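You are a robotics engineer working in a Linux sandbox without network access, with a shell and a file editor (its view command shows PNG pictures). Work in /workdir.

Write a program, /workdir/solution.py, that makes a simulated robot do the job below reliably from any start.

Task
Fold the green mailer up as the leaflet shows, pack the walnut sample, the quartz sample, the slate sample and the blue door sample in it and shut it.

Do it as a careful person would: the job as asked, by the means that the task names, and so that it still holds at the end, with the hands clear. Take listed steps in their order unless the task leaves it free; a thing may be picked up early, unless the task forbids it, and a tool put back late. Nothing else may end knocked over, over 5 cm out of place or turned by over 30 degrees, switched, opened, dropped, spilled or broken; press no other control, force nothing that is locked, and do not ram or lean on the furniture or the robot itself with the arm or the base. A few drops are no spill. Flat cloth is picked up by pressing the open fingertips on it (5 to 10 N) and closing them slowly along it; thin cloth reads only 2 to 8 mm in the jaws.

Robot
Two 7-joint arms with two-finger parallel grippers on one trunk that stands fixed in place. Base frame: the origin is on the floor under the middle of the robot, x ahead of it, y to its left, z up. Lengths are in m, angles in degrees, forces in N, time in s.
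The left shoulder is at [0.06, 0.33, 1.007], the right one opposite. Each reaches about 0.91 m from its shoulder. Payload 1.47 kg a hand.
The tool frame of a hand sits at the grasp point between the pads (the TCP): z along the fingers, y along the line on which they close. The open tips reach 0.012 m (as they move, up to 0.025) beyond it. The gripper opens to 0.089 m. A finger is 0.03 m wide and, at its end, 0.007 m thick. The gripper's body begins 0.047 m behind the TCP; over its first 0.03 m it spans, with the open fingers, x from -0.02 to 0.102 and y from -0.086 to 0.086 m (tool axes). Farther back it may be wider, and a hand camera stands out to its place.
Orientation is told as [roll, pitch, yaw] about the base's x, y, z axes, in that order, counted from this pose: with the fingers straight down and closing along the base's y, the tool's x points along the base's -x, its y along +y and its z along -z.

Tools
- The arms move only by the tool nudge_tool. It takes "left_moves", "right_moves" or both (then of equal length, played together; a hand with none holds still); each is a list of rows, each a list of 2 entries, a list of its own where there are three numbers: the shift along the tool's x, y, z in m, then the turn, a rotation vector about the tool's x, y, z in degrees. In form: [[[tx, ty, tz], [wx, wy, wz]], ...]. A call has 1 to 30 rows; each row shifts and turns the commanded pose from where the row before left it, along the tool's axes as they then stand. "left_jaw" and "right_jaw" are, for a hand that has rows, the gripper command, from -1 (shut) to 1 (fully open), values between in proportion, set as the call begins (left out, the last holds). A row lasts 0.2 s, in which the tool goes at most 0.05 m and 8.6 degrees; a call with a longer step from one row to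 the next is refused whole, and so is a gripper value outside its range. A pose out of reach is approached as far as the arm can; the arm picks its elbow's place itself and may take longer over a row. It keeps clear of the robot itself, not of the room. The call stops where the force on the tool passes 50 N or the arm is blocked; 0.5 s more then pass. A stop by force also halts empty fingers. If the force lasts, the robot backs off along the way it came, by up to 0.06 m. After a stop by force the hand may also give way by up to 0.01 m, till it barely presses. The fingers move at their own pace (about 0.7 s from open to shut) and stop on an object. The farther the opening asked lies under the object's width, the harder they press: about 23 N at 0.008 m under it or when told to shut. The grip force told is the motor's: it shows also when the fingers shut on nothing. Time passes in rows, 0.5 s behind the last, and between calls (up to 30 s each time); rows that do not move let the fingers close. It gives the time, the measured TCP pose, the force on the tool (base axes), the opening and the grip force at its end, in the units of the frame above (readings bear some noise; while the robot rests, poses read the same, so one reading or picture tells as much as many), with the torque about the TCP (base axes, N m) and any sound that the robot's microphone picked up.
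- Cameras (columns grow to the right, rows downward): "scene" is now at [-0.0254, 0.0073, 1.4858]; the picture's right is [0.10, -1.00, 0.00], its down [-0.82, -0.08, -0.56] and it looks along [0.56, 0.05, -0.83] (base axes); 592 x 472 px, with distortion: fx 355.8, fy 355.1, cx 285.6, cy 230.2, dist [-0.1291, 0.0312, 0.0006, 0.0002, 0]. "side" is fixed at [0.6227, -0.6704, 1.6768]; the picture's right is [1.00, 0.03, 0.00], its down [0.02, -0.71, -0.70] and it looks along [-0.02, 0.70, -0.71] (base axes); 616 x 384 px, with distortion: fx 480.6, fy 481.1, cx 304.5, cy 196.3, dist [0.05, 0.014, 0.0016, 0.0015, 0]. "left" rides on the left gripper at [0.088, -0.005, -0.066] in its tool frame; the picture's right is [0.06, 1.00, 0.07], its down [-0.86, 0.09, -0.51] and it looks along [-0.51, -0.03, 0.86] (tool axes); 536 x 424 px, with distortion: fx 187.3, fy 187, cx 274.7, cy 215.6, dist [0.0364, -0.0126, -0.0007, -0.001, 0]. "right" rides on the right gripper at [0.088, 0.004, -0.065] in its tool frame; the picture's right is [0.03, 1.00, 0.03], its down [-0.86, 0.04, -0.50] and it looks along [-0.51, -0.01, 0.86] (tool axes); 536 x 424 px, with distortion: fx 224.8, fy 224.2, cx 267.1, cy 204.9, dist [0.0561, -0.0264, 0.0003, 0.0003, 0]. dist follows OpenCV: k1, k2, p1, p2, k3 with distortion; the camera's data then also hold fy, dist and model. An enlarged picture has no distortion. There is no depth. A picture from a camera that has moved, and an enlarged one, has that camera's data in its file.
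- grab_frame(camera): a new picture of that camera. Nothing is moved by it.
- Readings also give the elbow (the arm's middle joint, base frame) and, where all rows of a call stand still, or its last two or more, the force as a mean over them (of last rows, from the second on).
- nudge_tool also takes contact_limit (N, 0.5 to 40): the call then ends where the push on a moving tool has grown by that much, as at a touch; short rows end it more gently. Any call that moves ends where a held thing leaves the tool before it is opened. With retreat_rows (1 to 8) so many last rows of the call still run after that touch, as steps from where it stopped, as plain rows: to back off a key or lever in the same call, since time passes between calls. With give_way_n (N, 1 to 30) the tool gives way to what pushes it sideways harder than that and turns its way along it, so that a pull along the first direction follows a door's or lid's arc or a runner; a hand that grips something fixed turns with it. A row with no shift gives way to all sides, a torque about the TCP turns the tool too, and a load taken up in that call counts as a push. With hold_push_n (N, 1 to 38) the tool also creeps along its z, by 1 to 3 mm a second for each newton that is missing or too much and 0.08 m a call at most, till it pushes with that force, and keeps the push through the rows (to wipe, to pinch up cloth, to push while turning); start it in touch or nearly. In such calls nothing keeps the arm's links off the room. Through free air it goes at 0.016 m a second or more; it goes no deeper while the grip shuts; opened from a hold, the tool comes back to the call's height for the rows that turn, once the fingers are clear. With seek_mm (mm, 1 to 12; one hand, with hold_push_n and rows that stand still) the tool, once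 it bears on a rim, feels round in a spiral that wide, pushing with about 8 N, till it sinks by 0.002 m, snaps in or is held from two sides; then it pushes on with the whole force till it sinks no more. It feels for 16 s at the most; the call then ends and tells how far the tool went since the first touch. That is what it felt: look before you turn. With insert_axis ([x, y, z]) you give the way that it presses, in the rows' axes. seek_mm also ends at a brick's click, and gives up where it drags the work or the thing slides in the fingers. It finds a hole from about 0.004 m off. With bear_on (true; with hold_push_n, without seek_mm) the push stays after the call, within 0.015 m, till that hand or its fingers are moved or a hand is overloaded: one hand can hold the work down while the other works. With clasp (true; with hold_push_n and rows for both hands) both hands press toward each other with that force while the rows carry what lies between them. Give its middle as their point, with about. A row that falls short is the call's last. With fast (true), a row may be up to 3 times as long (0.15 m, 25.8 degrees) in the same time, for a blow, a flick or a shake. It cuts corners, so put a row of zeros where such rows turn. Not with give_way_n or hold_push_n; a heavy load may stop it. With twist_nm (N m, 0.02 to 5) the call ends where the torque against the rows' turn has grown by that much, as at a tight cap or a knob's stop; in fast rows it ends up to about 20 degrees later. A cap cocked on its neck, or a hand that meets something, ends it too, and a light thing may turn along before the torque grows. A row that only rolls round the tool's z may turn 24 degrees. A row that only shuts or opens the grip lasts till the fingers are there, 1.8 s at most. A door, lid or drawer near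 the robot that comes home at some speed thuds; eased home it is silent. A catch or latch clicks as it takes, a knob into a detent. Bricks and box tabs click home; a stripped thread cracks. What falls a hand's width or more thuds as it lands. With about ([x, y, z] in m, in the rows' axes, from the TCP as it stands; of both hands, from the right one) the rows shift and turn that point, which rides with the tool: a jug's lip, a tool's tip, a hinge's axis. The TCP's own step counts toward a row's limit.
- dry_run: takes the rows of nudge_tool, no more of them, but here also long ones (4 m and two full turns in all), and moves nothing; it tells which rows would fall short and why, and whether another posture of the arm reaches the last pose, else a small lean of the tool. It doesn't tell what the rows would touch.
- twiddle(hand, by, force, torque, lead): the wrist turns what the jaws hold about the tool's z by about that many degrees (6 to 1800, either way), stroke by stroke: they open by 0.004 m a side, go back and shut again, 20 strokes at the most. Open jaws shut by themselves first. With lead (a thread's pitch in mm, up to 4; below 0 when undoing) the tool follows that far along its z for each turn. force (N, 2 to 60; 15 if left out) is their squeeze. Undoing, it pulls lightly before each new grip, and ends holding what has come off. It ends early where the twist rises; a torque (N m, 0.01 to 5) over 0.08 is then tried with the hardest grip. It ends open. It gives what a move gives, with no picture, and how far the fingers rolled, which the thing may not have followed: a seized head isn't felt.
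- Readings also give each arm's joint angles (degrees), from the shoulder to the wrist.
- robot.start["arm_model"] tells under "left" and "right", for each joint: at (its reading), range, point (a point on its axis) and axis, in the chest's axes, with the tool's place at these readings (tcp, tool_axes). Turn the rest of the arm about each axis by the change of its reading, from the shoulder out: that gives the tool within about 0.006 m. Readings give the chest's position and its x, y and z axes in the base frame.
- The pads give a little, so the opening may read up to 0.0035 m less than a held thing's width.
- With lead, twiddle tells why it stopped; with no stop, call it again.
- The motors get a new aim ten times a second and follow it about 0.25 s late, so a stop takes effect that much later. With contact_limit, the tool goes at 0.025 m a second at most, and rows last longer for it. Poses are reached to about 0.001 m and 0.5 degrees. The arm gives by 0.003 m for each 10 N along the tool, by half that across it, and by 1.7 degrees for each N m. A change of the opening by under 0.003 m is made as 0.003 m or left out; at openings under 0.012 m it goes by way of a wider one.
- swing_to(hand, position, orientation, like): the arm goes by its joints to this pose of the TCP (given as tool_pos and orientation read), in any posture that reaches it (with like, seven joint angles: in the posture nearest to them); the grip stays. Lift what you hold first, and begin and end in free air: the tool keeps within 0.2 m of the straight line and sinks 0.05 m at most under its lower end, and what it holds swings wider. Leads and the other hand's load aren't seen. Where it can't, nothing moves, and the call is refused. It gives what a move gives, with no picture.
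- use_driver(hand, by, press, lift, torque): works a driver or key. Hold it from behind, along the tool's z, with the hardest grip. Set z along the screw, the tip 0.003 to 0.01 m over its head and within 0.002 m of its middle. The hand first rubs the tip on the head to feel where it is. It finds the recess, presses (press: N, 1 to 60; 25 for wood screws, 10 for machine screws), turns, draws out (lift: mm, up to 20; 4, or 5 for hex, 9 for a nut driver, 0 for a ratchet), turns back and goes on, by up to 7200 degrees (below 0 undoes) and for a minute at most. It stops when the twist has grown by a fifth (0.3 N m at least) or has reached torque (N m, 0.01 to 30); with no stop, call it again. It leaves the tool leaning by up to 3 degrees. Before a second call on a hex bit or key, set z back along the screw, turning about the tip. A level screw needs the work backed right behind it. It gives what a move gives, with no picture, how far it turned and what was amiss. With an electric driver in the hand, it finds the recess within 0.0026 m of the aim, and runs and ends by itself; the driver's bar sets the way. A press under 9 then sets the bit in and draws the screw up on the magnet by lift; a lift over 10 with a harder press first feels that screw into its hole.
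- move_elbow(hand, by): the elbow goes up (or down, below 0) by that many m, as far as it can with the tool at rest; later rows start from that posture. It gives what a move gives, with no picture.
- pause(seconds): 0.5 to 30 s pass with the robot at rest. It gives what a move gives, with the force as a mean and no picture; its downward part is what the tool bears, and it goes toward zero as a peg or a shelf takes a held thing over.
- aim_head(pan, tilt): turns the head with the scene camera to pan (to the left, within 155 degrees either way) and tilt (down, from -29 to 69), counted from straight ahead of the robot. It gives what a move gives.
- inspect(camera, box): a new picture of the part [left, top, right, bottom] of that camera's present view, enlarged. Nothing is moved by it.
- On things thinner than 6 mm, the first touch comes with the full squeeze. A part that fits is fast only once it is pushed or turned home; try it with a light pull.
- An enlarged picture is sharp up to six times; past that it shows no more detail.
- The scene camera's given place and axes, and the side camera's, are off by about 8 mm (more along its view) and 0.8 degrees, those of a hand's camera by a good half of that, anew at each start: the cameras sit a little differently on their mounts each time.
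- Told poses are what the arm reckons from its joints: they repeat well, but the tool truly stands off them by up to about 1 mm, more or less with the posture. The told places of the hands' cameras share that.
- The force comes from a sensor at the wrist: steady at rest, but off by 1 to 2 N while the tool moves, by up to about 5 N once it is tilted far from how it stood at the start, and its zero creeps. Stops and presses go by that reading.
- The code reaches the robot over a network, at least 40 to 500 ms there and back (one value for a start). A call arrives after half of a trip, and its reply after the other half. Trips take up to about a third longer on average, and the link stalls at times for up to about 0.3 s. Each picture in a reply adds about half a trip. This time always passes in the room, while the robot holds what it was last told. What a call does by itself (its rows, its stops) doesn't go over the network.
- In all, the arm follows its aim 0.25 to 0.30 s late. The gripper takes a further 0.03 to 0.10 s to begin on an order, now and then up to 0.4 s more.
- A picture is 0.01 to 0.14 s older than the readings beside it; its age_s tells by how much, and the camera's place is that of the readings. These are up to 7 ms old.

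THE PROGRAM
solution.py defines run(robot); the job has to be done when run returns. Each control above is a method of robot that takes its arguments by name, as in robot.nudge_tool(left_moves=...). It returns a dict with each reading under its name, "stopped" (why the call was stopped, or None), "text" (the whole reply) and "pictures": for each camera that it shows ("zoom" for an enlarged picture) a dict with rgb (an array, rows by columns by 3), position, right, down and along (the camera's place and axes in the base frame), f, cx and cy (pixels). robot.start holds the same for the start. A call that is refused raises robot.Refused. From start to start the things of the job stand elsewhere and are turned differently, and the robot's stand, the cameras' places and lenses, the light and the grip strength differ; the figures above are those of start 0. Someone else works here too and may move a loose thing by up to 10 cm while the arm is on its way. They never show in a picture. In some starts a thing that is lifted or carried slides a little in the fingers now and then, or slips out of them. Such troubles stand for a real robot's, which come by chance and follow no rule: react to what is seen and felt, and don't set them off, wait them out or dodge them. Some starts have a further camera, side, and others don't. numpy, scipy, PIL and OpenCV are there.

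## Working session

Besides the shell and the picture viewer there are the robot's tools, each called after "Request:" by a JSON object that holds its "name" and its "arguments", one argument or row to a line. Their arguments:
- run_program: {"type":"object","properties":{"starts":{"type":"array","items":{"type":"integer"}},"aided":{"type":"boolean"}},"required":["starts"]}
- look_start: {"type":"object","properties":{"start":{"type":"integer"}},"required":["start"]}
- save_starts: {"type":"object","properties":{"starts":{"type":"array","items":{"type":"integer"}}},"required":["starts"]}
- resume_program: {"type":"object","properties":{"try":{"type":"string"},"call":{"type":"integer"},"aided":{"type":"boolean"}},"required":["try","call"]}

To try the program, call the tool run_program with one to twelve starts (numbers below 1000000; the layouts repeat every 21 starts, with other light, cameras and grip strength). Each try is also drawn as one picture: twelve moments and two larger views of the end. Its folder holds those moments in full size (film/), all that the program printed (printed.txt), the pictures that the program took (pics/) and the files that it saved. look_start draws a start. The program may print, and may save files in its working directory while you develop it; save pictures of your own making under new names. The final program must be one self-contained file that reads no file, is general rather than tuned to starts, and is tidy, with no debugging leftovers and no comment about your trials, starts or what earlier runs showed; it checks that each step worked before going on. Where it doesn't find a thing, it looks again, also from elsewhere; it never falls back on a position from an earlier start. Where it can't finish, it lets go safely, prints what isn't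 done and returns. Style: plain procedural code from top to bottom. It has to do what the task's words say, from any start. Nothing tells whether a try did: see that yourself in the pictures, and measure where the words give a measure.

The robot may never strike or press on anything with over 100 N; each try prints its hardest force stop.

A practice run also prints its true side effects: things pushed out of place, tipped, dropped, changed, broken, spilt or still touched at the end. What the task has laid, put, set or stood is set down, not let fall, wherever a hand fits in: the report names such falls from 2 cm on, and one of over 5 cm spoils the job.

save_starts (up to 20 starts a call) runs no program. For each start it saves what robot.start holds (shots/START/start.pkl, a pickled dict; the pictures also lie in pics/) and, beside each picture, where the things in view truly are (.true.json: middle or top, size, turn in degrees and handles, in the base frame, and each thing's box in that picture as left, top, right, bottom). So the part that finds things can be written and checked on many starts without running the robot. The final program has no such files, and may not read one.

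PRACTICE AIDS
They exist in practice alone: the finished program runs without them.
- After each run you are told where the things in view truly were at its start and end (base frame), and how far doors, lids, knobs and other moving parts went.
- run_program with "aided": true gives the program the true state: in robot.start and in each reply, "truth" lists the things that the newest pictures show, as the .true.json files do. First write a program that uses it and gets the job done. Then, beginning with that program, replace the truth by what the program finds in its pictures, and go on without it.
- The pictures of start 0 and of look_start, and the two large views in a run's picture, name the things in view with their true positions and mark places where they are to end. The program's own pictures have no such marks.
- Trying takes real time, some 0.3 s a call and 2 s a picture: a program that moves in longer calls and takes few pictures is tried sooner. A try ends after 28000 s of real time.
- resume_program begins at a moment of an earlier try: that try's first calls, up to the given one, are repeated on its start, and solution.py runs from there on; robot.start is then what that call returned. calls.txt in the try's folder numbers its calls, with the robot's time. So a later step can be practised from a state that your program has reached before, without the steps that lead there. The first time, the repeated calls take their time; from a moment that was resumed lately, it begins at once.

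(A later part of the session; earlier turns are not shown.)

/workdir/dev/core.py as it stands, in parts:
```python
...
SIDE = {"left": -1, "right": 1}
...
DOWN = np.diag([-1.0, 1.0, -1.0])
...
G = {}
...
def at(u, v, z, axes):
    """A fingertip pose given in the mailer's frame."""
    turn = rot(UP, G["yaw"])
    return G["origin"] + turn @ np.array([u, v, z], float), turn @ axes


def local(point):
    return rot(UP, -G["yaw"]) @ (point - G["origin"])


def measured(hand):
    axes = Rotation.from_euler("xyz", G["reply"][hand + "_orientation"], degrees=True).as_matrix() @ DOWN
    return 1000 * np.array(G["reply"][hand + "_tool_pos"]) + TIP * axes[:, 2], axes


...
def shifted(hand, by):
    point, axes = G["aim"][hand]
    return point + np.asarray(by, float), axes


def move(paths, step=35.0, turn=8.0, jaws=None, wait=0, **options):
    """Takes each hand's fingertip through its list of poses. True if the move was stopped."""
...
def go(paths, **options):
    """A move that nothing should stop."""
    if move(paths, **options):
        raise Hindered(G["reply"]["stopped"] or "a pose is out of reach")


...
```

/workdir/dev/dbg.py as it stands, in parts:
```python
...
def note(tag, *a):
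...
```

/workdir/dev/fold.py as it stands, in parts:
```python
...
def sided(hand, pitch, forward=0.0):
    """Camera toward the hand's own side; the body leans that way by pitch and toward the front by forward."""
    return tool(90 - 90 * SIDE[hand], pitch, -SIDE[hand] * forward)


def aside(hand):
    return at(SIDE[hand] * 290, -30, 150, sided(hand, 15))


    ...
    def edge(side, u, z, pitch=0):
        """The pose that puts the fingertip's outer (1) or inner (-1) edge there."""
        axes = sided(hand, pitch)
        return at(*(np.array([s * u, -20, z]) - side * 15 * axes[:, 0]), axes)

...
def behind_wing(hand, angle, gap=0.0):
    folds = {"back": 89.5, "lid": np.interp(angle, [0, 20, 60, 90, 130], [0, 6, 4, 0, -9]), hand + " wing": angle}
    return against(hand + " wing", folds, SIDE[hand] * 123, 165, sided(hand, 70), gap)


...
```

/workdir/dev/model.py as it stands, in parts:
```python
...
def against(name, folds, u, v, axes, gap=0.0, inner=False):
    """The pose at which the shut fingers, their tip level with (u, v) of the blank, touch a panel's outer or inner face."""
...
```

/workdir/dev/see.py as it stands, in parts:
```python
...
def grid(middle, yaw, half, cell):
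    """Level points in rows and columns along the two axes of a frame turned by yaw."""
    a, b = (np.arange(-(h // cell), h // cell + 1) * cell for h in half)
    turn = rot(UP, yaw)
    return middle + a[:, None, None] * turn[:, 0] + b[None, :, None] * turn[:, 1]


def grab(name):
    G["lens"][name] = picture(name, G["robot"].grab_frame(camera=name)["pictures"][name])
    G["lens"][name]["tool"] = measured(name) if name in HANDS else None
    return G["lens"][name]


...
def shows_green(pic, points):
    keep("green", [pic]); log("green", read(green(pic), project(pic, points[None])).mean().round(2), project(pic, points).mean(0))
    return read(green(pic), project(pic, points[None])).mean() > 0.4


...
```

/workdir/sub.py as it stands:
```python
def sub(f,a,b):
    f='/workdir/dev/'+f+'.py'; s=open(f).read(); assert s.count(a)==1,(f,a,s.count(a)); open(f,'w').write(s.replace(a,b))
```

```bash
cd /workdir; ./lg 053_start18
```

```text
runs/053_start18
== lock the right side 213 443.7
#216 pinch l -45.6,-52.4,35.3 e -0.6,-1.0,0.3 F -0.4,-0.9,0.1 w2.9 B=78 F=90 Lbe=78 Lfe=81 Lwg=7 Rfe=81 |-0.6,-1.5,-0.5,-0.0
#220 lift r 78.9,-20.4,71.5 e -1.1,-0.4,0.8 F -0.6,-0.6,2.4 F=90 Lbe=78 Lfe=81 Rbe=89 Rfe=89 Rin=17 Rout=89 Rtop=59 |-0.2,0.0,-0.5,-0.2
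#221 top r 75.0,-19.9,58.3 e -5.3,0.1,19.2 F 1.1,-12.3,33.3 F=90 Lbe=78 Lfe=81 Rbe=100 Rfe=90 Rin=25 Rout=90 Rtop=77 |0.1,0.0,-0.5,-0.0
#222 in r 67.2,-18.7,48.3 e -1.8,1.3,3.3 F -2.5,0.7,4.7 F=90 Lbe=78 Lfe=81 Rbe=89 Rfe=89 Rin=70 Rout=88 Rtop=74 |0.1,0.0,-0.5,-0.0
#224 push r 77.2,-24.1,17.9 e -8.8,-4.1,-1.3 F -13.1,-0.7,-4.0 B=80 F=90 Lbe=78 Lfe=81 Rbe=90 Rfe=90 Rin=113 Rout=90 Rtop=67 |2.0,-1.1,3.5,-1.1 tilt 2
#226 up r 95.9,-18.6,74.1 e -1.1,-0.6,0.1 F -0.2,-0.1,0.4 F=90 Lbe=78 Lfe=81 Rbe=77 Rfe=85 Rin=66 Rout=41 Rtop=44 |0.9,0.2,-0.5,-0.6
green 1.0 [243.  161.8]
#233 locate 0.94 529,1,745 -90.0 Lfe=81 Lwg=7 Rfe=81 Rin=64 Rout=41 Rtop=44 |0.3,-2.0,-0.5,-0.0
== lock the right side 233 489.9
#236 pinch l -45.0,-52.2,35.4 e -0.0,-0.8,0.4 F -0.3,-1.1,0.6 w2.9 B=80 F=90 Lbe=78 Lfe=81 Lwg=7 Rfe=85 |0.2,-1.3,-0.5,-0.2
#239 lift r 80.2,-18.7,64.2 e -0.8,1.3,4.4 F 3.3,-1.2,6.5 F=90 Lbe=78 Lfe=81 Rbe=94 Rfe=90 Rin=64 Rout=90 Rtop=62 |0.3,-0.9,-0.5,-0.0
#240 top r 69.9,-20.1,56.3 e -10.4,-0.1,17.1 F -3.5,-9.4,27.7 F=90 Lbe=78 Lfe=81 Rbe=101 Rfe=89 Rin=80 Rout=84 Rtop=37 |0.3,-0.9,-0.5,-0.0
#241 in r 62.0,-18.7,55.9 e -7.0,1.3,10.9 F -2.7,-3.3,15.1 F=90 Lbe=78 Lfe=81 Rbe=113 Rfe=90 Rin=84 Rout=90 Rtop=36 |0.4,-0.7,-0.5,-0.3
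#243 push r 76.7,-22.4,18.4 e -9.3,-2.4,-0.8 F -11.9,-0.5,-4.2 B=82 F=90 Lbe=78 Lfe=81 Rbe=90 Rfe=90 Rin=112 Rout=90 Rtop=68 |1.3,-0.6,2.5,-1.4 tilt 1
#245 up r 95.3,-18.1,74.8 e -1.7,-0.1,0.8 F -0.2,-0.1,0.1 F=90 Lbe=78 Lfe=81 Rbe=80 Rfe=86 Rin=66 Rout=51 Rtop=44 |0.7,0.1,-0.5,-0.6
green 0.4 [243.8 161. ]
#248 press r 85.5,-17.3,60.8 e -9.5,1.3,15.5 F -5.9,-8.3,24.5 F=89 Lbe=78 Lfe=81 Rbe=103 Rfe=87 Rin=86 Rout=60 Rtop=33 |0.6,0.6,-0.5,-0.3
green 0.51 [244.5 163.8]
#256 locate 0.81 531,2,745 -90.0 Lfe=81 Lwg=7 Rfe=82 Rin=66 Rout=48 Rtop=40 |0.2,-1.3,-0.5,0.0
== lock the right side 256 542.4
#259 pinch l -45.1,-50.7,35.3 e -0.1,0.7,0.3 F -0.6,-1.0,0.0 w2.9 B=81 F=90 Lbe=78 Lfe=81 Lwg=7 Rfe=86 |-0.4,0.3,0.5,0.2
#262 lift r 82.0,-17.5,64.1 e 0.9,2.5,4.3 F 3.0,1.0,5.4 F=91 Lbe=78 Lfe=81 Rbe=93 Rfe=90 Rin=65 Rout=90 Rtop=61 |-0.2,0.8,-0.5,-0.0
#263 top r 77.7,-16.0,58.8 e -2.6,4.0,19.7 F 5.0,-8.2,33.8 F=90 Lbe=78 Lfe=81 Rbe=97 Rfe=92 Rin=52 Rout=91 Rtop=76 |-0.2,1.0,-0.5,0.3
#264 in r 68.4,-19.4,46.5 e -0.6,0.6,1.5 F -2.6,0.2,0.8 F=90 Lbe=78 Lfe=81 Rbe=89 Rfe=89 Rin=95 Rout=88 Rtop=56 |-0.2,1.5,-0.5,-0.0
#266 push r 77.0,-21.6,19.0 e -9.0,-1.6,-0.2 F -13.1,-0.8,-3.8 B=81 F=90 Lbe=78 Lfe=81 Rbe=90 Rfe=90 Rin=114 Rout=90 Rtop=66 |1.8,1.1,3.5,-0.9 tilt 2
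#268 up r 97.1,-17.4,74.5 e 0.1,0.6,0.5 F -0.1,-0.3,0.1 F=90 Lbe=78 Lfe=81 Rbe=79 Rfe=86 Rin=68 Rout=52 Rtop=44 |0.9,1.8,-0.5,-0.5
green 0.4 [244.9 162.8]
#271 press r 88.0,-16.0,61.1 e -9.2,1.1,15.9 F -4.9,-9.3,26.2 F=89 Lbe=78 Lfe=81 Rbe=100 Rfe=87 Rin=85 Rout=61 Rtop=32 |0.9,2.3,-0.5,-0.3
green 0.28 [244.4 163.6]
#279 locate 0.71 534,2,745 -89.8 Lfe=81 Lwg=7 Rfe=82 Rin=68 Rout=51 Rtop=38 |0.3,-1.8,-0.5,-0.2
== lock the left side 279 595.6
#282 pinch r 44.7,-51.2,35.1 e -0.3,0.2,0.1 F -0.4,0.2,0.5 w2.9 B=80 F=90 Lfe=81 Rbe=78 Rfe=86 Rin=67 Rout=50 Rtop=38 |1.3,-0.4,-0.5,0.0
#286 lift l -79.3,-19.0,72.1 e 0.7,1.0,1.4 F -0.4,-0.1,3.3 F=90 Lbe=90 Lfe=90 Lin=22 Lwg=7 Lout=90 Ltop=52 Rfe=87 Rin=67 Rout=50 |1.5,0.8,-0.5,0.0
#287 top l -75.3,-18.6,58.8 e 5.0,1.4,19.7 F -2.3,-11.4,35.0 F=90 Lbe=100 Lfe=90 Lin=24 Lout=90 Ltop=78 Rfe=86 Rin=67 Rout=50 Rtop=38 |1.3,1.1,-0.5,-0.2
#288 in l -68.6,-14.8,59.9 e 0.4,5.2,14.9 F -4.7,-2.8,24.8 F=90 Lbe=101 Lfe=110 Lin=24 Lwg=7 Lout=91 Ltop=80 Rfe=86 Rin=67 Rout=48 |1.6,1.1,-0.5,-0.2
#290 push l -76.7,-22.4,17.9 e 9.3,-2.4,-1.3 F 13.1,-0.8,-3.1 F=90 Lbe=90 Lfe=90 Lin=111 Lout=90 Ltop=69 Rfe=86 Rin=67 Rout=48 Rtop=38 |-1.7,0.3,2.5,1.0 tilt 1
#292 up l -96.8,-17.6,73.3 e 0.2,0.4,-0.7 F -0.6,-0.3,0.7 F=90 Lbe=78 Lfe=86 Lin=65 Lwg=7 Lout=44 Ltop=46 Rfe=86 Rin=67 Rout=48 |-1.1,1.6,-0.5,0.6
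green 0.8 [268.1 170. ]
#299 locate 0.60 535,-2,745 -89.8 Lfe=81 Lin=63 Lwg=7 Lout=44 Ltop=46 Rfe=82 Rin=67 Rout=48 Rtop=38 |-2.6,-1.7,-0.5,0.1
#301 locate 0.61 535,-2,745 -89.8 Lfe=81 Lin=63 Lwg=7 Lout=44 Ltop=46 Rfe=82 Rin=67 Rout=48 Rtop=38 |-2.6,-1.8,-0.5,0.0
== lock the left side 301 643.3
#304 pinch r 44.9,-51.6,34.9 e -0.1,-0.2,-0.1 F -0.1,-0.1,0.3 w2.9 B=80 F=89 Lfe=85 Rbe=77 Rfe=85 Rin=67 Rout=48 Rtop=38 |-1.0,-0.4,0.5,-0.1 tilt 1
#307 lift l -79.7,-18.4,64.1 e 1.4,1.6,4.4 F -3.4,-0.6,6.9 F=91 Lbe=95 Lfe=91 Lin=63 Lout=90 Ltop=65 Rfe=86 Rin=67 Rout=48 Rtop=38 |-0.9,0.7,-0.5,-0.2
#308 top l -69.3,-19.3,56.2 e 11.0,0.7,17.1 F 3.2,-8.5,26.7 F=90 Lbe=104 Lfe=89 Lin=78 Lout=85 Ltop=39 Rfe=86 Rin=67 Rout=48 Rtop=38 |-0.9,0.7,-0.5,-0.2
#309 in l -61.8,-18.0,55.8 e 7.2,2.0,10.8 F 1.4,-3.6,15.5 F=90 Lbe=113 Lfe=90 Lin=83 Lout=90 Ltop=37 Rfe=86 Rin=67 Rout=48 Rtop=38 |-0.9,0.7,-0.5,-0.2
#311 push l -77.2,-22.3,18.7 e 8.8,-2.3,-0.5 F 11.0,-0.6,-2.4 F=90 Lbe=90 Lfe=90 Lin=110 Lout=90 Ltop=70 Rfe=86 Rin=67 Rout=48 Rtop=38 |-1.9,0.7,2.5,0.9 tilt 1
#313 up l -94.8,-17.8,74.2 e 2.2,0.2,0.2 F -0.1,0.1,0.0 F=90 Lbe=90 Lfe=90 Lin=109 Lwg=7 Lout=90 Ltop=70 Rfe=86 Rin=67 Rout=48 |-1.3,1.7,-0.5,0.3
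green 0.0 [268.1 167.9]
   [316 nudge_tool] heard: click
#316 press l -93.4,-16.7,60.4 e 1.7,1.2,17.6 F -5.5,-12.5,31.4 F=89 Lbe=90 Lfe=90 Lin=90 Lwg=7 Lout=90 Ltop=90 Rfe=85 Rin=67 Rout=48 |-1.0,2.2,-0.5,0.0
green 0.0 [267.5 170.8]
#324 locate 0.76 536,-2,745 -89.4 Lfe=89 Lin=90 Lwg=7 Lout=90 Ltop=90 Rfe=86 Rin=67 Rout=48 Rtop=38 |-0.6,-1.8,-0.5,-0.3
DONE 700.9
```

```bash
cd /workdir
python3 - <<'E'
from sub import sub
sub('fold','''def behind_wing(hand, angle, gap=0.0):
    folds = {"back": 89.5, "lid": np.interp(angle, [0, 20, 60, 90, 130], [0, 6, 4, 0, -9]), hand + " wing": angle}
    return against(hand + " wing", folds, SIDE[hand] * 123, 165, sided(hand, 70), gap)


''','')
sub('fold','def roll_side(hand):','''def behind_wing(hand, angle, gap=0.0, back=89.5):
    folds = {"back": back, "lid": np.interp(angle, [0, 20, 60, 90, 130], [0, 6, 4, 0, -9]), hand + " wing": angle}
    return against(hand + " wing", folds, SIDE[hand] * 123, 165, sided(hand, 70), gap)


def roll_side(hand):''')
sub('fold','''    if G["folds"].get(creases[0], 0) < 20:''','''    if G["folds"].get(holder + " outer", 0) < 80:
        # While the back wall leans out, its ear stands too high for the side wall to close over it.
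        beyond = at(s * 200, 110, 125, sided(hand, 70))
        go({holder: pressing, hand: [aside(hand), beyond, behind_wing(hand, 0, 8, 72)]}, jaws={hand: 0})
        go({hand: behind_wing(hand, 0, 0, 97)}, step=12, wait=3)
        go({hand: [behind_wing(hand, 0, 0, back) for back in (92, 89, 87, 85, 83)] + [behind_wing(hand, 0, 8, 78), beyond, aside(hand)]})
        note("straight")
    if G["folds"].get(creases[0], 0) < 20:''')
sub('fold','''((70, 38), (70, 22), (75, 14), (84, 13, -3))''','''((70, 38), (69, 21), (74, 12), (84, 14, -3))''')
sub('fold','''    go({hand: [edge(1, 92, 15, -3), edge(1, 101, 20, -3)], holder: braced}, step=3, wait=5)
    note("push", hand)
    go({hand: [edge(1, 98, 16, -3), edge(1, 88, 10, -3)], holder: [braced, pressing]}, step=2)
    above = at(s * 97, -18, 74, sided(hand, 0))
    go({hand: [edge(1, 75, 18), edge(1, 75, 74), above]}, wait=3)
    note("up", hand)
    seated = False
    if not shows_green(grab(hand), beside) and move({hand: shifted(hand, [0, 0, -20])}, step=3, contact_limit=2):
        go({hand: shifted(hand, [0, 0, -20])}, step=3, wait=6)
        note("press", hand)
        seated = local(measured(hand)[0])[2] < 63
        go({hand: above}, wait=3)
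        seated &= not shows_green(grab(hand), beside)
''','''    note("rode", hand)
    go({hand: [edge(1, 92, 16, -3), edge(1, 99, 16, -3)], holder: braced}, step=3, wait=2)
    note("push", hand)
    go({hand: edge(1, 102, 8, -3)}, step=2, wait=5)
    note("drag", hand)
    go({hand: edge(1, 86, 7, -3), holder: pressing}, step=2)
    note("off", hand)
    lookout = edge(1, 68, 76)
    go({hand: [edge(1, 72, 18), lookout]}, wait=3)
    note("up", hand)
    seated = not shows_green(grab(hand), beside)
    if seated:
        go({hand: [edge(1, 112, z) for z in (72, 67, 63, 59, 55, 51, 47, 43)]}, wait=8)
        note("press", hand)
        height = local(measured(hand)[0])[2]
        go({hand: [edge(1, 112, z) for z in (50, 57, 64, 74)] + [lookout]}, wait=3)
        seated = height < 63 and not shows_green(grab(hand), beside)
''')
sub('fold','grid(at(s * 122, 0, 0, DOWN)[0], G["yaw"], (8, 40), 4)','grid(at(s * 110, 0, 0, DOWN)[0], G["yaw"], (4, 40), 4)')
sub('fold','[edge(1, 95, 60, -11), edge(1, 95, 42, -11)]','[edge(1, 95, 60, -11), edge(1, 95, 44, -11)]')
sub('fold','[edge(1, 90, 44, -6), edge(1, 84, 45)]','[edge(1, 90, 45, -6), edge(1, 84, 46)]')
sub('fold','shifted("left", [0, 0, -7])}, step=3, wait=20','shifted("left", [0, 0, -9])}, step=3, wait=26')
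E
./rs 051_start18 213 5 7
```

```text
runs/051_start18/0213_state.pkl
```

Request:
{"name": "resume_program", "arguments": {
  "try": "051_start18",
  "call": 213,
  "aided": true
}}

```text
start 18: the program ran to its end; ended at 567 s after 53 calls; force stops 0; side effects: none; picture: runs/054_start18/film.png
truly, at the start (base frame, m): green mailer middle [0.494, 0.154, 0.746], turned 154.0 degrees; walnut sample middle [0.803, -0.185, 0.753], turned -122.0 degrees; green mailer inside top [0.492, 0.15, 0.748], turned 154.0 degrees; quartz sample middle [0.549, -0.275, 0.753], turned -91.0 degrees; slate sample middle [0.398, 0.38, 0.753], turned -65.0 degrees; blue door sample middle [0.59, 0.38, 0.753], turned 71.0 degrees; green mailer right front ear middle [0.422, 0.276, 0.746], turned to -0.0 degrees (shut 90.0, open 0.0); green mailer right outer wall middle [0.379, 0.209, 0.746], turned to -0.0 degrees (shut 90.0, open 0.0); green mailer right wall top middle [0.35, 0.223, 0.746], turned to -0.0 degrees (shut 90.0, open 0.0); green mailer front wall middle [0.528, 0.226, 0.746], turned to 0.0 degrees (shut 90.0, open 0.0); green mailer right inner wall middle [0.321, 0.236, 0.746], turned to -0.0 degrees (shut 90.0, open 0.0); green mailer tuck flap middle [0.393, -0.058, 0.746], turned to -0.0 degrees (shut 90.0, open 0.0); green mailer left lid wing middle [0.523, -0.037, 0.746], turned to 0.0 degrees (shut 90.0, open 0.0); green mailer right back ear middle [0.354, 0.133, 0.746], turned to 0.0 degrees (shut 90.0, open 0.0); green mailer lid middle [0.425, 0.01, 0.746], turned to -0.0 degrees (shut 90.0, open 0.0); green mailer back wall middle [0.459, 0.081, 0.746], turned to -0.0 degrees (shut 90.0, open 0.0)
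truly, at the end (base frame, m): green mailer middle [0.527, 0.002, 0.746], turned -90.0 degrees; walnut sample middle [0.729, -0.258, 0.753], turned -123.0 degrees; green mailer inside top [0.531, 0.002, 0.748], turned -90.0 degrees; quartz sample middle [0.619, -0.311, 0.753], turned -90.0 degrees; slate sample middle [0.398, 0.38, 0.753], turned -65.0 degrees; blue door sample middle [0.624, 0.364, 0.753], turned 72.0 degrees
truly, parts that move: green mailer right front ear turns from 90 (shut) to 0 (open) degrees: -0 at the start, -0 to 90.1 on the way, 89.4 at the end; green mailer right outer wall turns from 90 (shut) to 0 (open) degrees: -0 at the start, -0 to 90.5 on the way, 89.5 at the end; green mailer right wall top turns from 90 (shut) to 0 (open) degrees: -0 at the start, -0 to 94.1 on the way, 94.1 at the end; green mailer front wall turns from 90 (shut) to 0 (open) degrees: 0 at the start, 0 to 91.2 on the way, 90 at the end; green mailer right inner wall turns from 90 (shut) to 0 (open) degrees: -0 at the start, -0 to 109.1 on the way, 85.2 at the end; green mailer tuck flap turns from 90 (shut) to 0 (open) degrees: -0 at the start, -0 to 1.2 on the way, 1.2 at the end; green mailer left lid wing turns from 90 (shut) to 0 (open) degrees: 0 at the start, 0 to 7.2 on the way, 7.2 at the end; green mailer right back ear turns from 90 (shut) to 0 (open) degrees: 0 at the start, 0 to 90.1 on the way, 89.4 at the end
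```

```bash
cd /workdir; ./lg 054_start18
```

```text
runs/054_start18
== lock the right side 213 443.7
#216 pinch l -45.6,-52.4,35.3 e -0.6,-1.0,0.3 F -0.4,-0.9,0.1 w2.9 B=78 F=90 Lbe=78 Lfe=81 Lwg=7 Rfe=81 |-0.6,-1.5,-0.5,-0.0
#219 straight B=84 F=90 Lbe=78 Lfe=81 Lwg=7 Rfe=81 |-0.4,-0.6,-0.5,-0.0
#223 lift r 79.1,-20.7,71.4 e -1.0,-0.7,0.7 F -0.5,-0.5,3.3 F=90 Lbe=78 Lfe=81 Rbe=90 Rfe=90 Rin=15 Rout=90 Rtop=59 |-0.5,-0.2,-0.5,0.1
#224 top r 76.6,-18.2,56.8 e -3.7,1.8,15.7 F 1.1,-7.4,29.2 F=90 Lbe=78 Lfe=81 Rbe=90 Rfe=90 Rin=32 Rout=90 Rtop=87 |-0.5,-0.2,-0.5,0.1
#225 in r 67.3,-20.1,48.1 e -1.7,-0.1,2.1 F -2.4,0.8,3.7 F=90 Lbe=78 Lfe=81 Rbe=89 Rfe=90 Rin=52 Rout=90 Rtop=92 |-0.5,-0.2,-0.5,0.1
#226 rode r 64.8,-22.0,12.7 e -4.2,-2.0,-0.5 F -7.7,-0.2,-0.3 B=84 F=90 Lbe=78 Lfe=81 Rbe=89 Rfe=89 Rin=75 Rout=89 Rtop=89 |2.6,-0.5,-0.5,-0.3
#227 push r 76.3,-23.3,14.8 e -7.7,-3.3,-0.4 F -12.3,-1.2,-1.6 B=84 F=90 Lbe=78 Lfe=81 Rbe=90 Rfe=90 Rin=109 Rout=90 Rtop=71 |0.6,-0.5,-0.5,-1.0
#228 drag r 76.4,-22.0,11.5 e -10.7,-2.0,4.3 F -13.8,-2.3,6.0 B=84 F=90 Lbe=78 Lfe=81 Rbe=89 Rfe=89 Rin=102 Rout=90 Rtop=79 |0.6,-0.5,-0.5,-1.0
   [229 nudge_tool] heard: click
#229 off r 71.0,-20.7,5.7 e -0.0,-0.7,-0.5 F -0.0,-0.2,0.2 B=88 F=90 Lbe=78 Lfe=81 Rbe=89 Rfe=89 Rin=99 Rout=90 Rtop=80 |0.6,-0.5,-0.5,-1.0
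#230 up r 53.0,-21.0,75.4 e 0.0,-1.0,-0.6 F -0.1,-0.1,-0.1 F=90 Lbe=78 Lfe=81 Rbe=89 Rfe=89 Rin=99 Rout=90 Rtop=80 |0.4,-0.6,-0.5,-0.9
green 0.0 [235.8 121. ]
#232 press r 95.0,-19.4,59.9 e -2.0,0.6,16.9 F 4.6,-12.1,30.7 F=90 Lbe=78 Lfe=81 Rbe=90 Rfe=90 Rin=85 Rout=90 Rtop=94 |0.5,-0.0,-0.5,-0.7
green 0.0 [236.  120.4]
#240 locate 0.93 529,1,745 -90.1 Lbe=78 Lfe=81 Lwg=7 Rfe=89 Rout=90 Rtop=94 |0.3,-1.6,-0.5,0.1
== lock the left side 240 507.3
#243 pinch r 45.1,-51.6,34.9 e 0.1,-0.2,-0.1 F -0.2,-0.1,0.3 w2.9 B=88 F=90 Lfe=81 Rbe=89 Rfe=89 Rin=85 Rout=90 Rtop=94 |0.3,-0.9,-0.5,0.2
#247 lift l -79.3,-20.9,71.8 e 0.7,-0.9,1.0 F -0.2,-0.5,2.6 F=90 Lfe=90 Lin=12 Lwg=7 Lout=90 Ltop=62 Rfe=89 Rin=85 Rout=90 Rtop=94 |-0.7,0.5,-0.5,0.1
#248 top l -78.1,-19.9,56.1 e 2.2,0.1,15.0 F -2.0,-9.1,26.8 F=90 Lbe=89 Lfe=89 Lin=7 Lout=88 Ltop=100 Rfe=89 Rin=85 Rout=90 Rtop=94 |-0.6,0.8,-0.5,-0.2
#249 in l -67.9,-19.4,49.9 e 1.1,0.6,3.9 F 2.1,1.2,5.9 F=90 Lbe=89 Lfe=89 Lin=37 Lout=88 Ltop=98 Rfe=89 Rin=85 Rout=90 Rtop=94 |-0.6,1.0,-0.5,-0.2
#250 rode l -63.8,-22.4,13.3 e 5.3,-2.4,0.1 F 8.3,-0.8,0.5 F=90 Lbe=89 Lfe=89 Lin=62 Lout=89 Ltop=98 Rfe=89 Rin=85 Rout=90 Rtop=94 |-4.3,0.5,0.5,0.7
#251 push l -77.1,-23.0,15.8 e 6.9,-3.0,0.6 F 9.3,-2.7,1.3 F=90 Lbe=90 Lfe=90 Lin=109 Lout=90 Ltop=70 Rfe=89 Rin=85 Rout=90 Rtop=94 |-3.0,0.3,-0.5,0.7
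   [252 nudge_tool] heard: click
#252 drag l -78.0,-21.5,11.1 e 9.0,-1.5,3.9 F 11.1,-1.8,5.4 F=90 Lbe=89 Lfe=89 Lin=100 Lout=90 Ltop=80 Rfe=89 Rin=85 Rout=90 Rtop=94 |-2.6,0.3,-0.5,0.7
#253 off l -70.7,-21.0,6.4 e 0.3,-1.0,0.2 F -0.7,-0.1,0.1 F=90 Lbe=89 Lfe=89 Lin=98 Lout=90 Ltop=81 Rfe=89 Rin=85 Rout=90 Rtop=94 |-2.3,0.3,-0.5,0.7
#254 up l -52.9,-20.8,76.2 e 0.1,-0.8,0.2 F -0.8,-0.5,0.1 F=90 Lfe=89 Lin=98 Lout=90 Ltop=81 Rfe=89 Rin=85 Rout=90 Rtop=94 |-2.3,0.3,-0.5,0.7
green 0.0 [271.4 129.9]
#256 press l -95.4,-19.3,60.4 e 1.6,0.7,17.4 F -6.1,-11.2,31.2 F=90 Lbe=90 Lfe=90 Lin=85 Lout=90 Ltop=94 Rfe=89 Rin=85 Rout=90 Rtop=94 |-2.3,0.5,-0.5,0.6
green 0.0 [272.1 129.9]
#264 locate 0.91 528,2,745 -90.1 Lfe=89 Lin=85 Lwg=7 Lout=90 Ltop=94 Rfe=89 Rin=85 Rout=90 Rtop=94 |0.2,-1.4,-0.5,0.1
DONE 567.3
```

```bash
cd /workdir && python3 - <<'E'
from sub import sub
sub('fold','''((70, 38), (69, 21), (74, 12), (84, 14, -3))''','''((70, 38), (68, 21), (72, 10), (80, 15, -3))''')
sub('fold','''    note("rode", hand)
    go({hand: [edge(1, 92, 16, -3), edge(1, 99, 16, -3)], holder: braced}, step=3, wait=2)''','''    go({hand: [edge(1, 89, 19, -3), edge(1, 99, 18, -3)], holder: braced}, step=3, wait=2)''')
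sub('fold','edge(1, 102, 8, -3)','edge(1, 102, 9, -3)')
sub('fold','edge(1, 86, 7, -3)','edge(1, 86, 8, -3)')
sub('fold','''    note("off", hand)\n''','')
E
./rs
```

```text
(no output)
```

Request:
{"name": "run_program", "arguments": {
  "starts": [3,13,0,1,7,11],
  "aided": true
}}

```text
start 3: the program ran to its end; ended at 918 s after 456 calls; force stops 0; side effects: none; picture: runs/055_start3/film.png
truly, at the start (base frame, m): green mailer middle [0.6, -0.101, 0.746], turned -63.0 degrees; walnut sample middle [0.882, 0.095, 0.752], turned 22.0 degrees; green mailer inside top [0.604, -0.1, 0.747], turned -63.0 degrees; quartz sample middle [0.753, 0.177, 0.752], turned -92.0 degrees; slate sample middle [0.443, -0.364, 0.752], turned -12.0 degrees; blue door sample middle [0.452, -0.493, 0.752], turned 38.0 degrees; green mailer right front ear middle [0.583, -0.242, 0.746], turned to -0.0 degrees (shut 90.0, open 0.0); green mailer left inner wall middle [0.514, 0.069, 0.746], turned to -0.0 degrees (shut 90.0, open 0.0); green mailer right inner wall middle [0.687, -0.272, 0.746], turned to -0.0 degrees (shut 90.0, open 0.0); green mailer right wall top middle [0.673, -0.244, 0.746], turned to -0.0 degrees (shut 90.0, open 0.0); green mailer left wall top middle [0.528, 0.041, 0.746], turned to -0.0 degrees (shut 90.0, open 0.0); green mailer right outer wall middle [0.658, -0.215, 0.746], turned to -0.0 degrees (shut 90.0, open 0.0); green mailer left outer wall middle [0.543, 0.012, 0.746], turned to -0.0 degrees (shut 90.0, open 0.0); green mailer left front ear middle [0.477, -0.033, 0.746], turned to -0.0 degrees (shut 90.0, open 0.0); green mailer front wall middle [0.529, -0.138, 0.746], turned to 0.0 degrees (shut 90.0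, open 0.0); green mailer left back ear middle [0.618, 0.039, 0.746], turned to 0.0 degrees (shut 90.0, open 0.0)
truly, at the end (base frame, m): green mailer middle [0.538, -0.04, 0.746], turned -91.0 degrees; walnut sample middle [0.523, -0.084, 0.755], turned -90.0 degrees; green mailer inside top [0.542, -0.04, 0.747], turned -91.0 degrees; quartz sample middle [0.568, -0.078, 0.755], turned -91.0 degrees; slate sample middle [0.568, -0.013, 0.755], turned 90.0 degrees; blue door sample middle [0.522, -0.018, 0.755], turned -93.0 degrees
truly, parts that move: green mailer right front ear turns from 90 (shut) to 0 (open) degrees: -0 at the start, -27.7 to 144.6 on the way, 89.4 at the end; green mailer left inner wall turns from 90 (shut) to 0 (open) degrees: -0 at the start, -0 to 107.2 on the way, 67.1 at the end; green mailer right inner wall turns from 90 (shut) to 0 (open) degrees: -0 at the start, -0 to 108.7 on the way, 85.7 at the end; green mailer right wall top turns from 90 (shut) to 0 (open) degrees: -0 at the start, -0 to 95 on the way, 93.6 at the end; green mailer left wall top turns from 90 (shut) to 0 (open) degrees: -0 at the start, -0 to 99.9 on the way, 52.2 at the end; green mailer right outer wall turns from 90 (shut) to 0 (open) degrees: -0 at the start, -0 to 90.5 on the way, 89.5 at the end; green mailer left outer wall turns from 90 (shut) to 0 (open) degrees: -0 at the start, -0 to 90.5 on the way, 49.8 at the end; green mailer left front ear turns from 90 (shut) to 0 (open) degrees: -0 at the start, -27.7 to 148 on the way, 86 at the end

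start 13: the program ran to its end; ended at 1020 s after 482 calls; force stops 0; side effects: none; picture: runs/055_start13/film.png
truly, at the start (base frame, m): green mailer middle [0.575, 0.228, 0.736], turned 98.0 degrees; walnut sample middle [0.755, -0.049, 0.743], turned 48.0 degrees; green mailer inside top [0.571, 0.228, 0.738], turned 98.0 degrees; quartz sample middle [0.577, 0.503, 0.743], turned 12.0 degrees; slate sample middle [0.45, 0.521, 0.743], turned -23.0 degrees; blue door sample middle [0.827, 0.033, 0.743], turned 110.0 degrees; green mailer left lid wing middle [0.432, 0.099, 0.736], turned to 0.0 degrees (shut 90.0, open 0.0); green mailer left back ear middle [0.513, 0.101, 0.736], turned to 0.0 degrees (shut 90.0, open 0.0); green mailer left inner wall middle [0.602, 0.039, 0.736], turned to -0.0 degrees (shut 90.0, open 0.0); green mailer left wall top middle [0.597, 0.07, 0.736], turned to -0.0 degrees (shut 90.0, open 0.0); green mailer left outer wall middle [0.593, 0.102, 0.736], turned to -0.0 degrees (shut 90.0, open 0.0); green mailer right back ear middle [0.48, 0.333, 0.736], turned to 0.0 degrees (shut 90.0, open 0.0); green mailer right inner wall middle [0.547, 0.418, 0.736], turned to -0.0 degrees (shut 90.0, open 0.0); green mailer lid middle [0.417, 0.206, 0.736], turned to -0.0 degrees (shut 90.0, open 0.0); green mailer right wall top middle [0.552, 0.387, 0.736], turned to -0.0 degrees (shut 90.0, open 0.0); green mailer right outer wall middle [0.556, 0.355, 0.736], turned to -0.0 degrees (shut 90.0, open 0.0)
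truly, at the end (base frame, m): green mailer middle [0.584, 0.039, 0.736], turned -89.0 degrees; walnut sample middle [0.61, -0.007, 0.746], turned 91.0 degrees; green mailer inside top [0.588, 0.039, 0.738], turned -89.0 degrees; quartz sample middle [0.565, 0.004, 0.746], turned -90.0 degrees; slate sample middle [0.566, 0.082, 0.746], turned -90.0 degrees; blue door sample middle [0.611, 0.064, 0.746], turned 93.0 degrees
truly, parts that move: green mailer left lid wing turns from 90 (shut) to 0 (open) degrees: 0 at the start, 0 to 146.3 on the way, 83.2 at the end; green mailer left back ear turns from 90 (shut) to 0 (open) degrees: 0 at the start, -22.6 to 142.7 on the way, 78.9 at the end; green mailer left inner wall turns from 90 (shut) to 0 (open) degrees: -0 at the start, -0 to 104.4 on the way, 61.3 at the end; green mailer left wall top turns from 90 (shut) to 0 (open) degrees: -0 at the start, -0 to 99.7 on the way, 31.1 at the end; green mailer left outer wall turns from 90 (shut) to 0 (open) degrees: -0 at the start, -0 to 90.4 on the way, 16.2 at the end; green mailer right back ear turns from 90 (shut) to 0 (open) degrees: 0 at the start, -22.6 to 143.4 on the way, 89.4 at the end; green mailer right inner wall turns from 90 (shut) to 0 (open) degrees: -0 at the start, -0 to 108.7 on the way, 84.9 at the end; green mailer lid turns from 90 (shut) to 0 (open) degrees: -0 at the start, -3.5 to 92.5 on the way, 92.5 at the end

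start 0: the program ran to its end; ended at 680 s after 300 calls; force stops 1, the hardest at 52 N; side effects: none; picture: runs/055_start0/film.png
truly, at the start (base frame, m): green mailer middle [0.51, 0.157, 0.746], turned -84.0 degrees; walnut sample middle [0.625, 0.413, 0.752], turned -129.0 degrees; green mailer inside top [0.514, 0.157, 0.747], turned -84.0 degrees; quartz sample middle [0.732, -0.159, 0.752], turned -62.0 degrees; slate sample middle [0.794, -0.055, 0.752], turned 124.0 degrees; blue door sample middle [0.599, 0.499, 0.752], turned 50.0 degrees; green mailer left inner wall middle [0.491, 0.347, 0.746], turned to 0.0 degrees (shut 90.0, open 0.0); green mailer left wall top middle [0.494, 0.316, 0.746], turned to -0.0 degrees (shut 90.0, open 0.0); green mailer left outer wall middle [0.497, 0.284, 0.746], turned to -0.0 degrees (shut 90.0, open 0.0); green mailer left back ear middle [0.577, 0.281, 0.746], turned to 0.0 degrees (shut 90.0, open 0.0); green mailer left front ear middle [0.42, 0.266, 0.746], turned to -0.0 degrees (shut 90.0, open 0.0); green mailer left lid wing middle [0.658, 0.28, 0.746], turned to 0.0 degrees (shut 90.0, open 0.0); green mailer back wall middle [0.59, 0.165, 0.746], turned to -0.0 degrees (shut 90.0, open 0.0); green mailer front wall middle [0.43, 0.149, 0.746], turned to -0.0 degrees (shut 90.0, open 0.0); green mailer lid middle [0.669, 0.173, 0.746], turned to -0.0 degrees (shut 90.0, open 0.0)
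truly, at the end (base frame, m): green mailer middle [0.579, 0.028, 0.746], turned -92.0 degrees; walnut sample middle [0.672, 0.39, 0.752], turned -129.0 degrees; green mailer inside top [0.583, 0.028, 0.747], turned -92.0 degrees; quartz sample middle [0.733, -0.27, 0.752], turned -23.0 degrees; slate sample middle [0.686, -0.366, 0.752], turned 126.0 degrees; blue door sample middle [0.599, 0.499, 0.752], turned 50.0 degrees
truly, parts that move: green mailer left inner wall turns from 90 (shut) to 0 (open) degrees: 0 at the start, 0 to 0.7 on the way, 0.6 at the end; green mailer left wall top turns from 90 (shut) to 0 (open) degrees: -0 at the start, -0 to 0.8 on the way, 0.7 at the end; green mailer left outer wall turns from 90 (shut) to 0 (open) degrees: -0 at the start, -0 to 7.8 on the way, 0.2 at the end; green mailer left back ear turns from 90 (shut) to 0 (open) degrees: 0 at the start, -24.4 to 142.3 on the way, 79.1 at the end; green mailer left front ear turns from 90 (shut) to 0 (open) degrees: -0 at the start, -26.3 to 144.4 on the way, 80.2 at the end; green mailer left lid wing turns from 90 (shut) to 0 (open) degrees: 0 at the start, 0 to 1.2 on the way, 1.1 at the end; green mailer back wall turns from 90 (shut) to 0 (open) degrees: -0 at the start, -0.3 to 146.9 on the way, 85.7 at the end; green mailer front wall turns from 90 (shut) to 0 (open) degrees: -0 at the start, -2.8 to 145.9 on the way, 84.7 at the end

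start 1: the program ran to its end; ended at 726 s after 309 calls; force stops 1, the hardest at 58 N; side effects: none; picture: runs/055_start1/film.png
truly, at the start (base frame, m): green mailer middle [0.645, 0.284, 0.745], turned 23.0 degrees; walnut sample middle [0.662, -0.016, 0.751], turned -150.0 degrees; green mailer inside top [0.644, 0.288, 0.746], turned 23.0 degrees; quartz sample middle [0.433, 0.505, 0.751], turned 84.0 degrees; slate sample middle [0.681, 0.618, 0.751], turned 174.0 degrees; blue door sample middle [0.773, -0.107, 0.751], turned 28.0 degrees; green mailer left lid wing middle [0.483, 0.389, 0.745], turned to 0.0 degrees (shut 90.0, open 0.0); green mailer tuck flap middle [0.553, 0.5, 0.745], turned to -0.0 degrees (shut 90.0, open 0.0); green mailer lid middle [0.583, 0.431, 0.745], turned to -0.0 degrees (shut 90.0, open 0.0); green mailer left back ear middle [0.506, 0.311, 0.745], turned to 0.0 degrees (shut 90.0, open 0.0); green mailer back wall middle [0.614, 0.359, 0.745], turned to -0.0 degrees (shut 90.0, open 0.0); green mailer right lid wing middle [0.682, 0.474, 0.745], turned to 0.0 degrees (shut 90.0, open 0.0); green mailer left outer wall middle [0.528, 0.234, 0.745], turned to -0.0 degrees (shut 90.0, open 0.0); green mailer left wall top middle [0.498, 0.222, 0.745], turned to -0.0 degrees (shut 90.0, open 0.0); green mailer left inner wall middle [0.469, 0.209, 0.745], turned to -0.0 degrees (shut 90.0, open 0.0); green mailer right back ear middle [0.722, 0.403, 0.745], turned to 0.0 degrees (shut 90.0, open 0.0)
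truly, at the end (base frame, m): green mailer middle [0.581, 0.047, 0.745], turned -91.0 degrees; walnut sample middle [0.662, -0.36, 0.751], turned -132.0 degrees; green mailer inside top [0.585, 0.046, 0.746], turned -91.0 degrees; quartz sample middle [0.433, 0.505, 0.751], turned 84.0 degrees; slate sample middle [0.681, 0.618, 0.751], turned 174.0 degrees; blue door sample middle [0.729, -0.25, 0.751], turned 27.0 degrees
truly, parts that move: green mailer left lid wing turns from 90 (shut) to 0 (open) degrees: 0 at the start, 0 to 8.3 on the way, 8.3 at the end; green mailer tuck flap turns from 90 (shut) to 0 (open) degrees: -0 at the start, -0 to 2.3 on the way, 1.1 at the end; green mailer lid turns from 90 (shut) to 0 (open) degrees: -0 at the start, -1.3 to 11.5 on the way, -1.3 at the end; green mailer left back ear turns from 90 (shut) to 0 (open) degrees: 0 at the start, -24.5 to 143.4 on the way, 110.3 at the end; green mailer back wall turns from 90 (shut) to 0 (open) degrees: -0 at the start, -0.1 to 146.9 on the way, 90.4 at the end; green mailer right lid wing turns from 90 (shut) to 0 (open) degrees: 0 at the start, 0 to 5.7 on the way, 1.4 at the end; green mailer left outer wall turns from 90 (shut) to 0 (open) degrees: -0 at the start, -0 to 90.5 on the way, 68.9 at the end; green mailer left wall top turns from 90 (shut) to 0 (open) degrees: -0 at the start, -0 to 99.8 on the way, 34.6 at the end

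start 7: the program ran to its end; ended at 1174 s after 453 calls; force stops 0; side effects: none; picture: runs/055_start7/film.png
truly, at the start (base frame, m): green mailer middle [0.547, -0.014, 0.747], turned -110.0 degrees; walnut sample middle [0.731, 0.196, 0.754], turned -104.0 degrees; green mailer inside top [0.551, -0.015, 0.749], turned -110.0 degrees; quartz sample middle [0.574, -0.445, 0.754], turned 146.0 degrees; slate sample middle [0.601, 0.264, 0.754], turned 131.0 degrees; blue door sample middle [0.703, -0.287, 0.754], turned 167.0 degrees; green mailer left front ear middle [0.513, 0.124, 0.747], turned to -0.0 degrees (shut 90.0, open 0.0); green mailer front wall middle [0.472, 0.014, 0.747], turned to 0.0 degrees (shut 90.0, open 0.0); green mailer right inner wall middle [0.482, -0.193, 0.747], turned to 0.0 degrees (shut 90.0, open 0.0); green mailer right wall top middle [0.492, -0.164, 0.747], turned to -0.0 degrees (shut 90.0, open 0.0); green mailer left outer wall middle [0.591, 0.106, 0.747], turned to -0.0 degrees (shut 90.0, open 0.0); green mailer left wall top middle [0.602, 0.137, 0.747], turned to -0.0 degrees (shut 90.0, open 0.0); green mailer right front ear middle [0.433, -0.097, 0.747], turned to -0.0 degrees (shut 90.0, open 0.0); green mailer right outer wall middle [0.503, -0.133, 0.747], turned to -0.0 degrees (shut 90.0, open 0.0); green mailer left inner wall middle [0.613, 0.166, 0.747], turned to -0.0 degrees (shut 90.0, open 0.0); green mailer right back ear middle [0.581, -0.151, 0.747], turned to 0.0 degrees (shut 90.0, open 0.0)
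truly, at the end (base frame, m): green mailer middle [0.582, -0.017, 0.747], turned -91.0 degrees; walnut sample middle [0.561, -0.054, 0.757], turned 89.0 degrees; green mailer inside top [0.586, -0.017, 0.749], turned -91.0 degrees; quartz sample middle [0.563, 0.014, 0.757], turned -94.0 degrees; slate sample middle [0.609, 0.014, 0.757], turned -89.0 degrees; blue door sample middle [0.608, -0.056, 0.757], turned -91.0 degrees
truly, parts that move: green mailer left front ear turns from 90 (shut) to 0 (open) degrees: -0 at the start, -27.3 to 148.2 on the way, 89.2 at the end; green mailer front wall turns from 90 (shut) to 0 (open) degrees: 0 at the start, -2.4 to 146.2 on the way, 89.7 at the end; green mailer right inner wall turns from 90 (shut) to 0 (open) degrees: 0 at the start, 0 to 108.7 on the way, 84.8 at the end; green mailer right wall top turns from 90 (shut) to 0 (open) degrees: -0 at the start, -0 to 95.5 on the way, 94.5 at the end; green mailer left outer wall turns from 90 (shut) to 0 (open) degrees: -0 at the start, -0 to 90.4 on the way, 88.5 at the end; green mailer left wall top turns from 90 (shut) to 0 (open) degrees: -0 at the start, -0 to 99.6 on the way, 76.2 at the end; green mailer right front ear turns from 90 (shut) to 0 (open) degrees: -0 at the start, -27.3 to 144.1 on the way, 89.4 at the end; green mailer right outer wall turns from 90 (shut) to 0 (open) degrees: -0 at the start, -0 to 91.2 on the way, 89.5 at the end

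start 11: the program ran to its end; ended at 1139 s after 471 calls; force stops 0; side effects: none; picture: runs/055_start11/film.png
truly, at the start (base frame, m): green mailer middle [0.514, 0.102, 0.749], turned -87.0 degrees; walnut sample middle [0.736, -0.105, 0.755], turned -29.0 degrees; green mailer inside top [0.518, 0.102, 0.75], turned -87.0 degrees; quartz sample middle [0.418, 0.344, 0.755], turned -162.0 degrees; slate sample middle [0.575, 0.34, 0.755], turned 99.0 degrees; blue door sample middle [0.489, -0.212, 0.755], turned 164.0 degrees; green mailer left inner wall middle [0.505, 0.293, 0.749], turned to -0.0 degrees (shut 90.0, open 0.0); green mailer left wall top middle [0.507, 0.261, 0.749], turned to -0.0 degrees (shut 90.0, open 0.0); green mailer left front ear middle [0.43, 0.215, 0.749], turned to -0.0 degrees (shut 90.0, open 0.0); green mailer left outer wall middle [0.508, 0.229, 0.749], turned to -0.0 degrees (shut 90.0, open 0.0); green mailer left back ear middle [0.588, 0.223, 0.749], turned to 0.0 degrees (shut 90.0, open 0.0); green mailer front wall middle [0.434, 0.098, 0.749], turned to 0.0 degrees (shut 90.0, open 0.0); green mailer left lid wing middle [0.669, 0.217, 0.749], turned to 0.0 degrees (shut 90.0, open 0.0); green mailer back wall middle [0.595, 0.106, 0.749], turned to -0.0 degrees (shut 90.0, open 0.0); green mailer right front ear middle [0.441, -0.019, 0.749], turned to -0.0 degrees (shut 90.0, open 0.0); green mailer right inner wall middle [0.524, -0.089, 0.749], turned to -0.0 degrees (shut 90.0, open 0.0)
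truly, at the end (base frame, m): green mailer middle [0.526, -0.005, 0.749], turned -92.0 degrees; walnut sample middle [0.554, 0.029, 0.758], turned -92.0 degrees; green mailer inside top [0.53, -0.006, 0.75], turned -92.0 degrees; quartz sample middle [0.509, 0.04, 0.758], turned -94.0 degrees; slate sample middle [0.552, -0.038, 0.758], turned -92.0 degrees
truly, parts that move: green mailer left inner wall turns from 90 (shut) to 0 (open) degrees: -0 at the start, -0 to 102 on the way, 52.7 at the end; green mailer left wall top turns from 90 (shut) to 0 (open) degrees: -0 at the start, -0 to 99.8 on the way, 31 at the end; green mailer left front ear turns from 90 (shut) to 0 (open) degrees: -0 at the start, -27.9 to 146.5 on the way, 81.6 at the end; green mailer left outer wall turns from 90 (shut) to 0 (open) degrees: -0 at the start, -0 to 90.4 on the way, 14.5 at the end; green mailer left back ear turns from 90 (shut) to 0 (open) degrees: 0 at the start, -22.3 to 142.8 on the way, 79.9 at the end; green mailer front wall turns from 90 (shut) to 0 (open) degrees: 0 at the start, -2.5 to 147 on the way, 89.7 at the end; green mailer left lid wing turns from 90 (shut) to 0 (open) degrees: 0 at the start, 0 to 146.3 on the way, 83.9 at the end; green mailer back wall turns from 90 (shut) to 0 (open) degrees: -0 at the start, -0.1 to 146.1 on the way, 90.7 at the end
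```

```bash
cd /workdir; ./sm 055
```

```text
##### 055_start0
park park park park rbwall@127 ffwall@145 fbwall@160 flears@185 frears@212 lrside@230 lrside@257 lrside@280 
   [292 nudge_tool] stopped in row 10 (right hand): the force on the tool passed its limit at 52 N (the readings are from after the stop)
   HINDERED stopped in row 10 (right hand): the force on the tool passed its limit at 52 N (the readings are from after the stop)
   <run_path>.Unfinished: could not lock the right side
##### 055_start1
park park park rbwall@120 ffwall@138 fbwall@153 untangle flears@179 frears@206 lrside@224 click llside@251 llside@272 llside@292 
   [301 nudge_tool] stopped in row 7 (left hand): the force on the tool passed its limit at 58 N (the readings are from after the stop)
   HINDERED stopped in row 7 (left hand): the force on the tool passed its limit at 58 N (the readings are from after the stop)
   <run_path>.Unfinished: could not lock the left side
##### 055_start11
park park park rbwall@110 ffwall@128 fbwall@143 flears@168 frears@186 lrside@204 click llside@231 psamp@255 ftuck@387 flwing@403 frwing@415 slid@427 
   [444 nudge_tool] stopped in row 1 (right hand): the held thing left the tool
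   #456 later r -210.6,0.9,99.7 e 0.4,0.5,-0.3 F 1.4,-0.4,-0.7 w88.8 Lin=53 Lout=14 Ltop=31 lid=92 Rwg=89 T=88 |-0.0,0.3,0.2,-179.5
 slid@456 
   [457 nudge_tool] right hand out of reach, approached as far as the arm can: row 16 (row 16: the arm is stretched; short by 0.005 m and 2.0 degrees)
   HINDERED a pose is out of reach
   [461 nudge_tool] right hand out of reach, approached as far as the arm can: row 2 (row 2: the arm is stretched; short by 0.01 m and 0.0 degrees)
   [462 nudge_tool] right hand out of reach, approached as far as the arm can: row 2 (row 2: the arm is stretched; short by 0.019 m and 0.0 degrees)
 slid@465 
   [466 nudge_tool] right hand out of reach, approached as far as the arm can: row 20 (row 20: the arm is stretched; short by 0.011 m and 2.0 degrees)
   HINDERED a pose is out of reach
   [468 nudge_tool] right hand out of reach, approached as far as the arm can: row 1 (row 1: the arm is stretched; short by 0.007 m and 0.0 degrees)
   [469 nudge_tool] right hand out of reach, approached as far as the arm can: row 2 (row 2: the arm is stretched; short by 0.02 m and 0.0 degrees)
   <run_path>.Unfinished: could not shut the lid
##### 055_start13
park park rbwall@106 ffwall@133 fbwall@148 flears@173 frears@200 lrside@218 click llside@245 psamp@269 ftuck@414 flwing@430 frwing@442 slid@454 
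   [472 nudge_tool] stopped in row 4 (left hand): the held thing left the tool
   #480 later l -211.2,0.2,100.3 e 0.3,-0.5,0.3 F -0.3,0.4,0.1 w88.7 Lbe=79 Lfe=82 Lin=61 Lwg=83 Lout=16 Ltop=31 lid=92 T=87 |-0.9,-0.1,-0.4,0.2
   DONE 1019.5
##### 055_start3
park park rbwall@87 ffwall@105 fbwall@120 flears@145 frears@172 lrside@190 click llside@217 psamp@241 ftuck@350 flwing@366 frwing@378 slid@390 
   HINDERED the lid is caught
 slid@414 
   [415 nudge_tool] right hand out of reach, approached as far as the arm can: row 20 (row 20: the arm is stretched; short by 0.036 m and 7.0 degrees)
   HINDERED a pose is out of reach
   [417 nudge_tool] right hand out of reach, approached as far as the arm can: row 2 (row 2: the arm is stretched; short by 0.01 m and 0.0 degrees)
   [418 nudge_tool] right hand out of reach, approached as far as the arm can: row 2 (row 2: the arm is stretched; short by 0.019 m and 0.0 degrees)
 slid@422 
   HINDERED the lid is caught
   <run_path>.Unfinished: could not shut the lid
##### 055_start7
park park park park rbwall@121 ffwall@139 fbwall@154 flears@179 frears@206 lrside@224 click llside@251 psamp@275 ftuck@384 flwing@400 frwing@412 slid@424 
   [439 nudge_tool] stopped in row 1 (right hand): the held thing left the tool
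   [443 nudge_tool] stopped in row 4 (right hand): the held thing left the tool
   #451 later r 210.1,-2.1,99.8 e -0.3,0.1,-0.2 F 0.0,-0.1,0.4 w88.3 Ltop=76 lid=92 Rwg=89 T=88 |-0.0,0.3,0.3,-0.1
   DONE 1174.3
```

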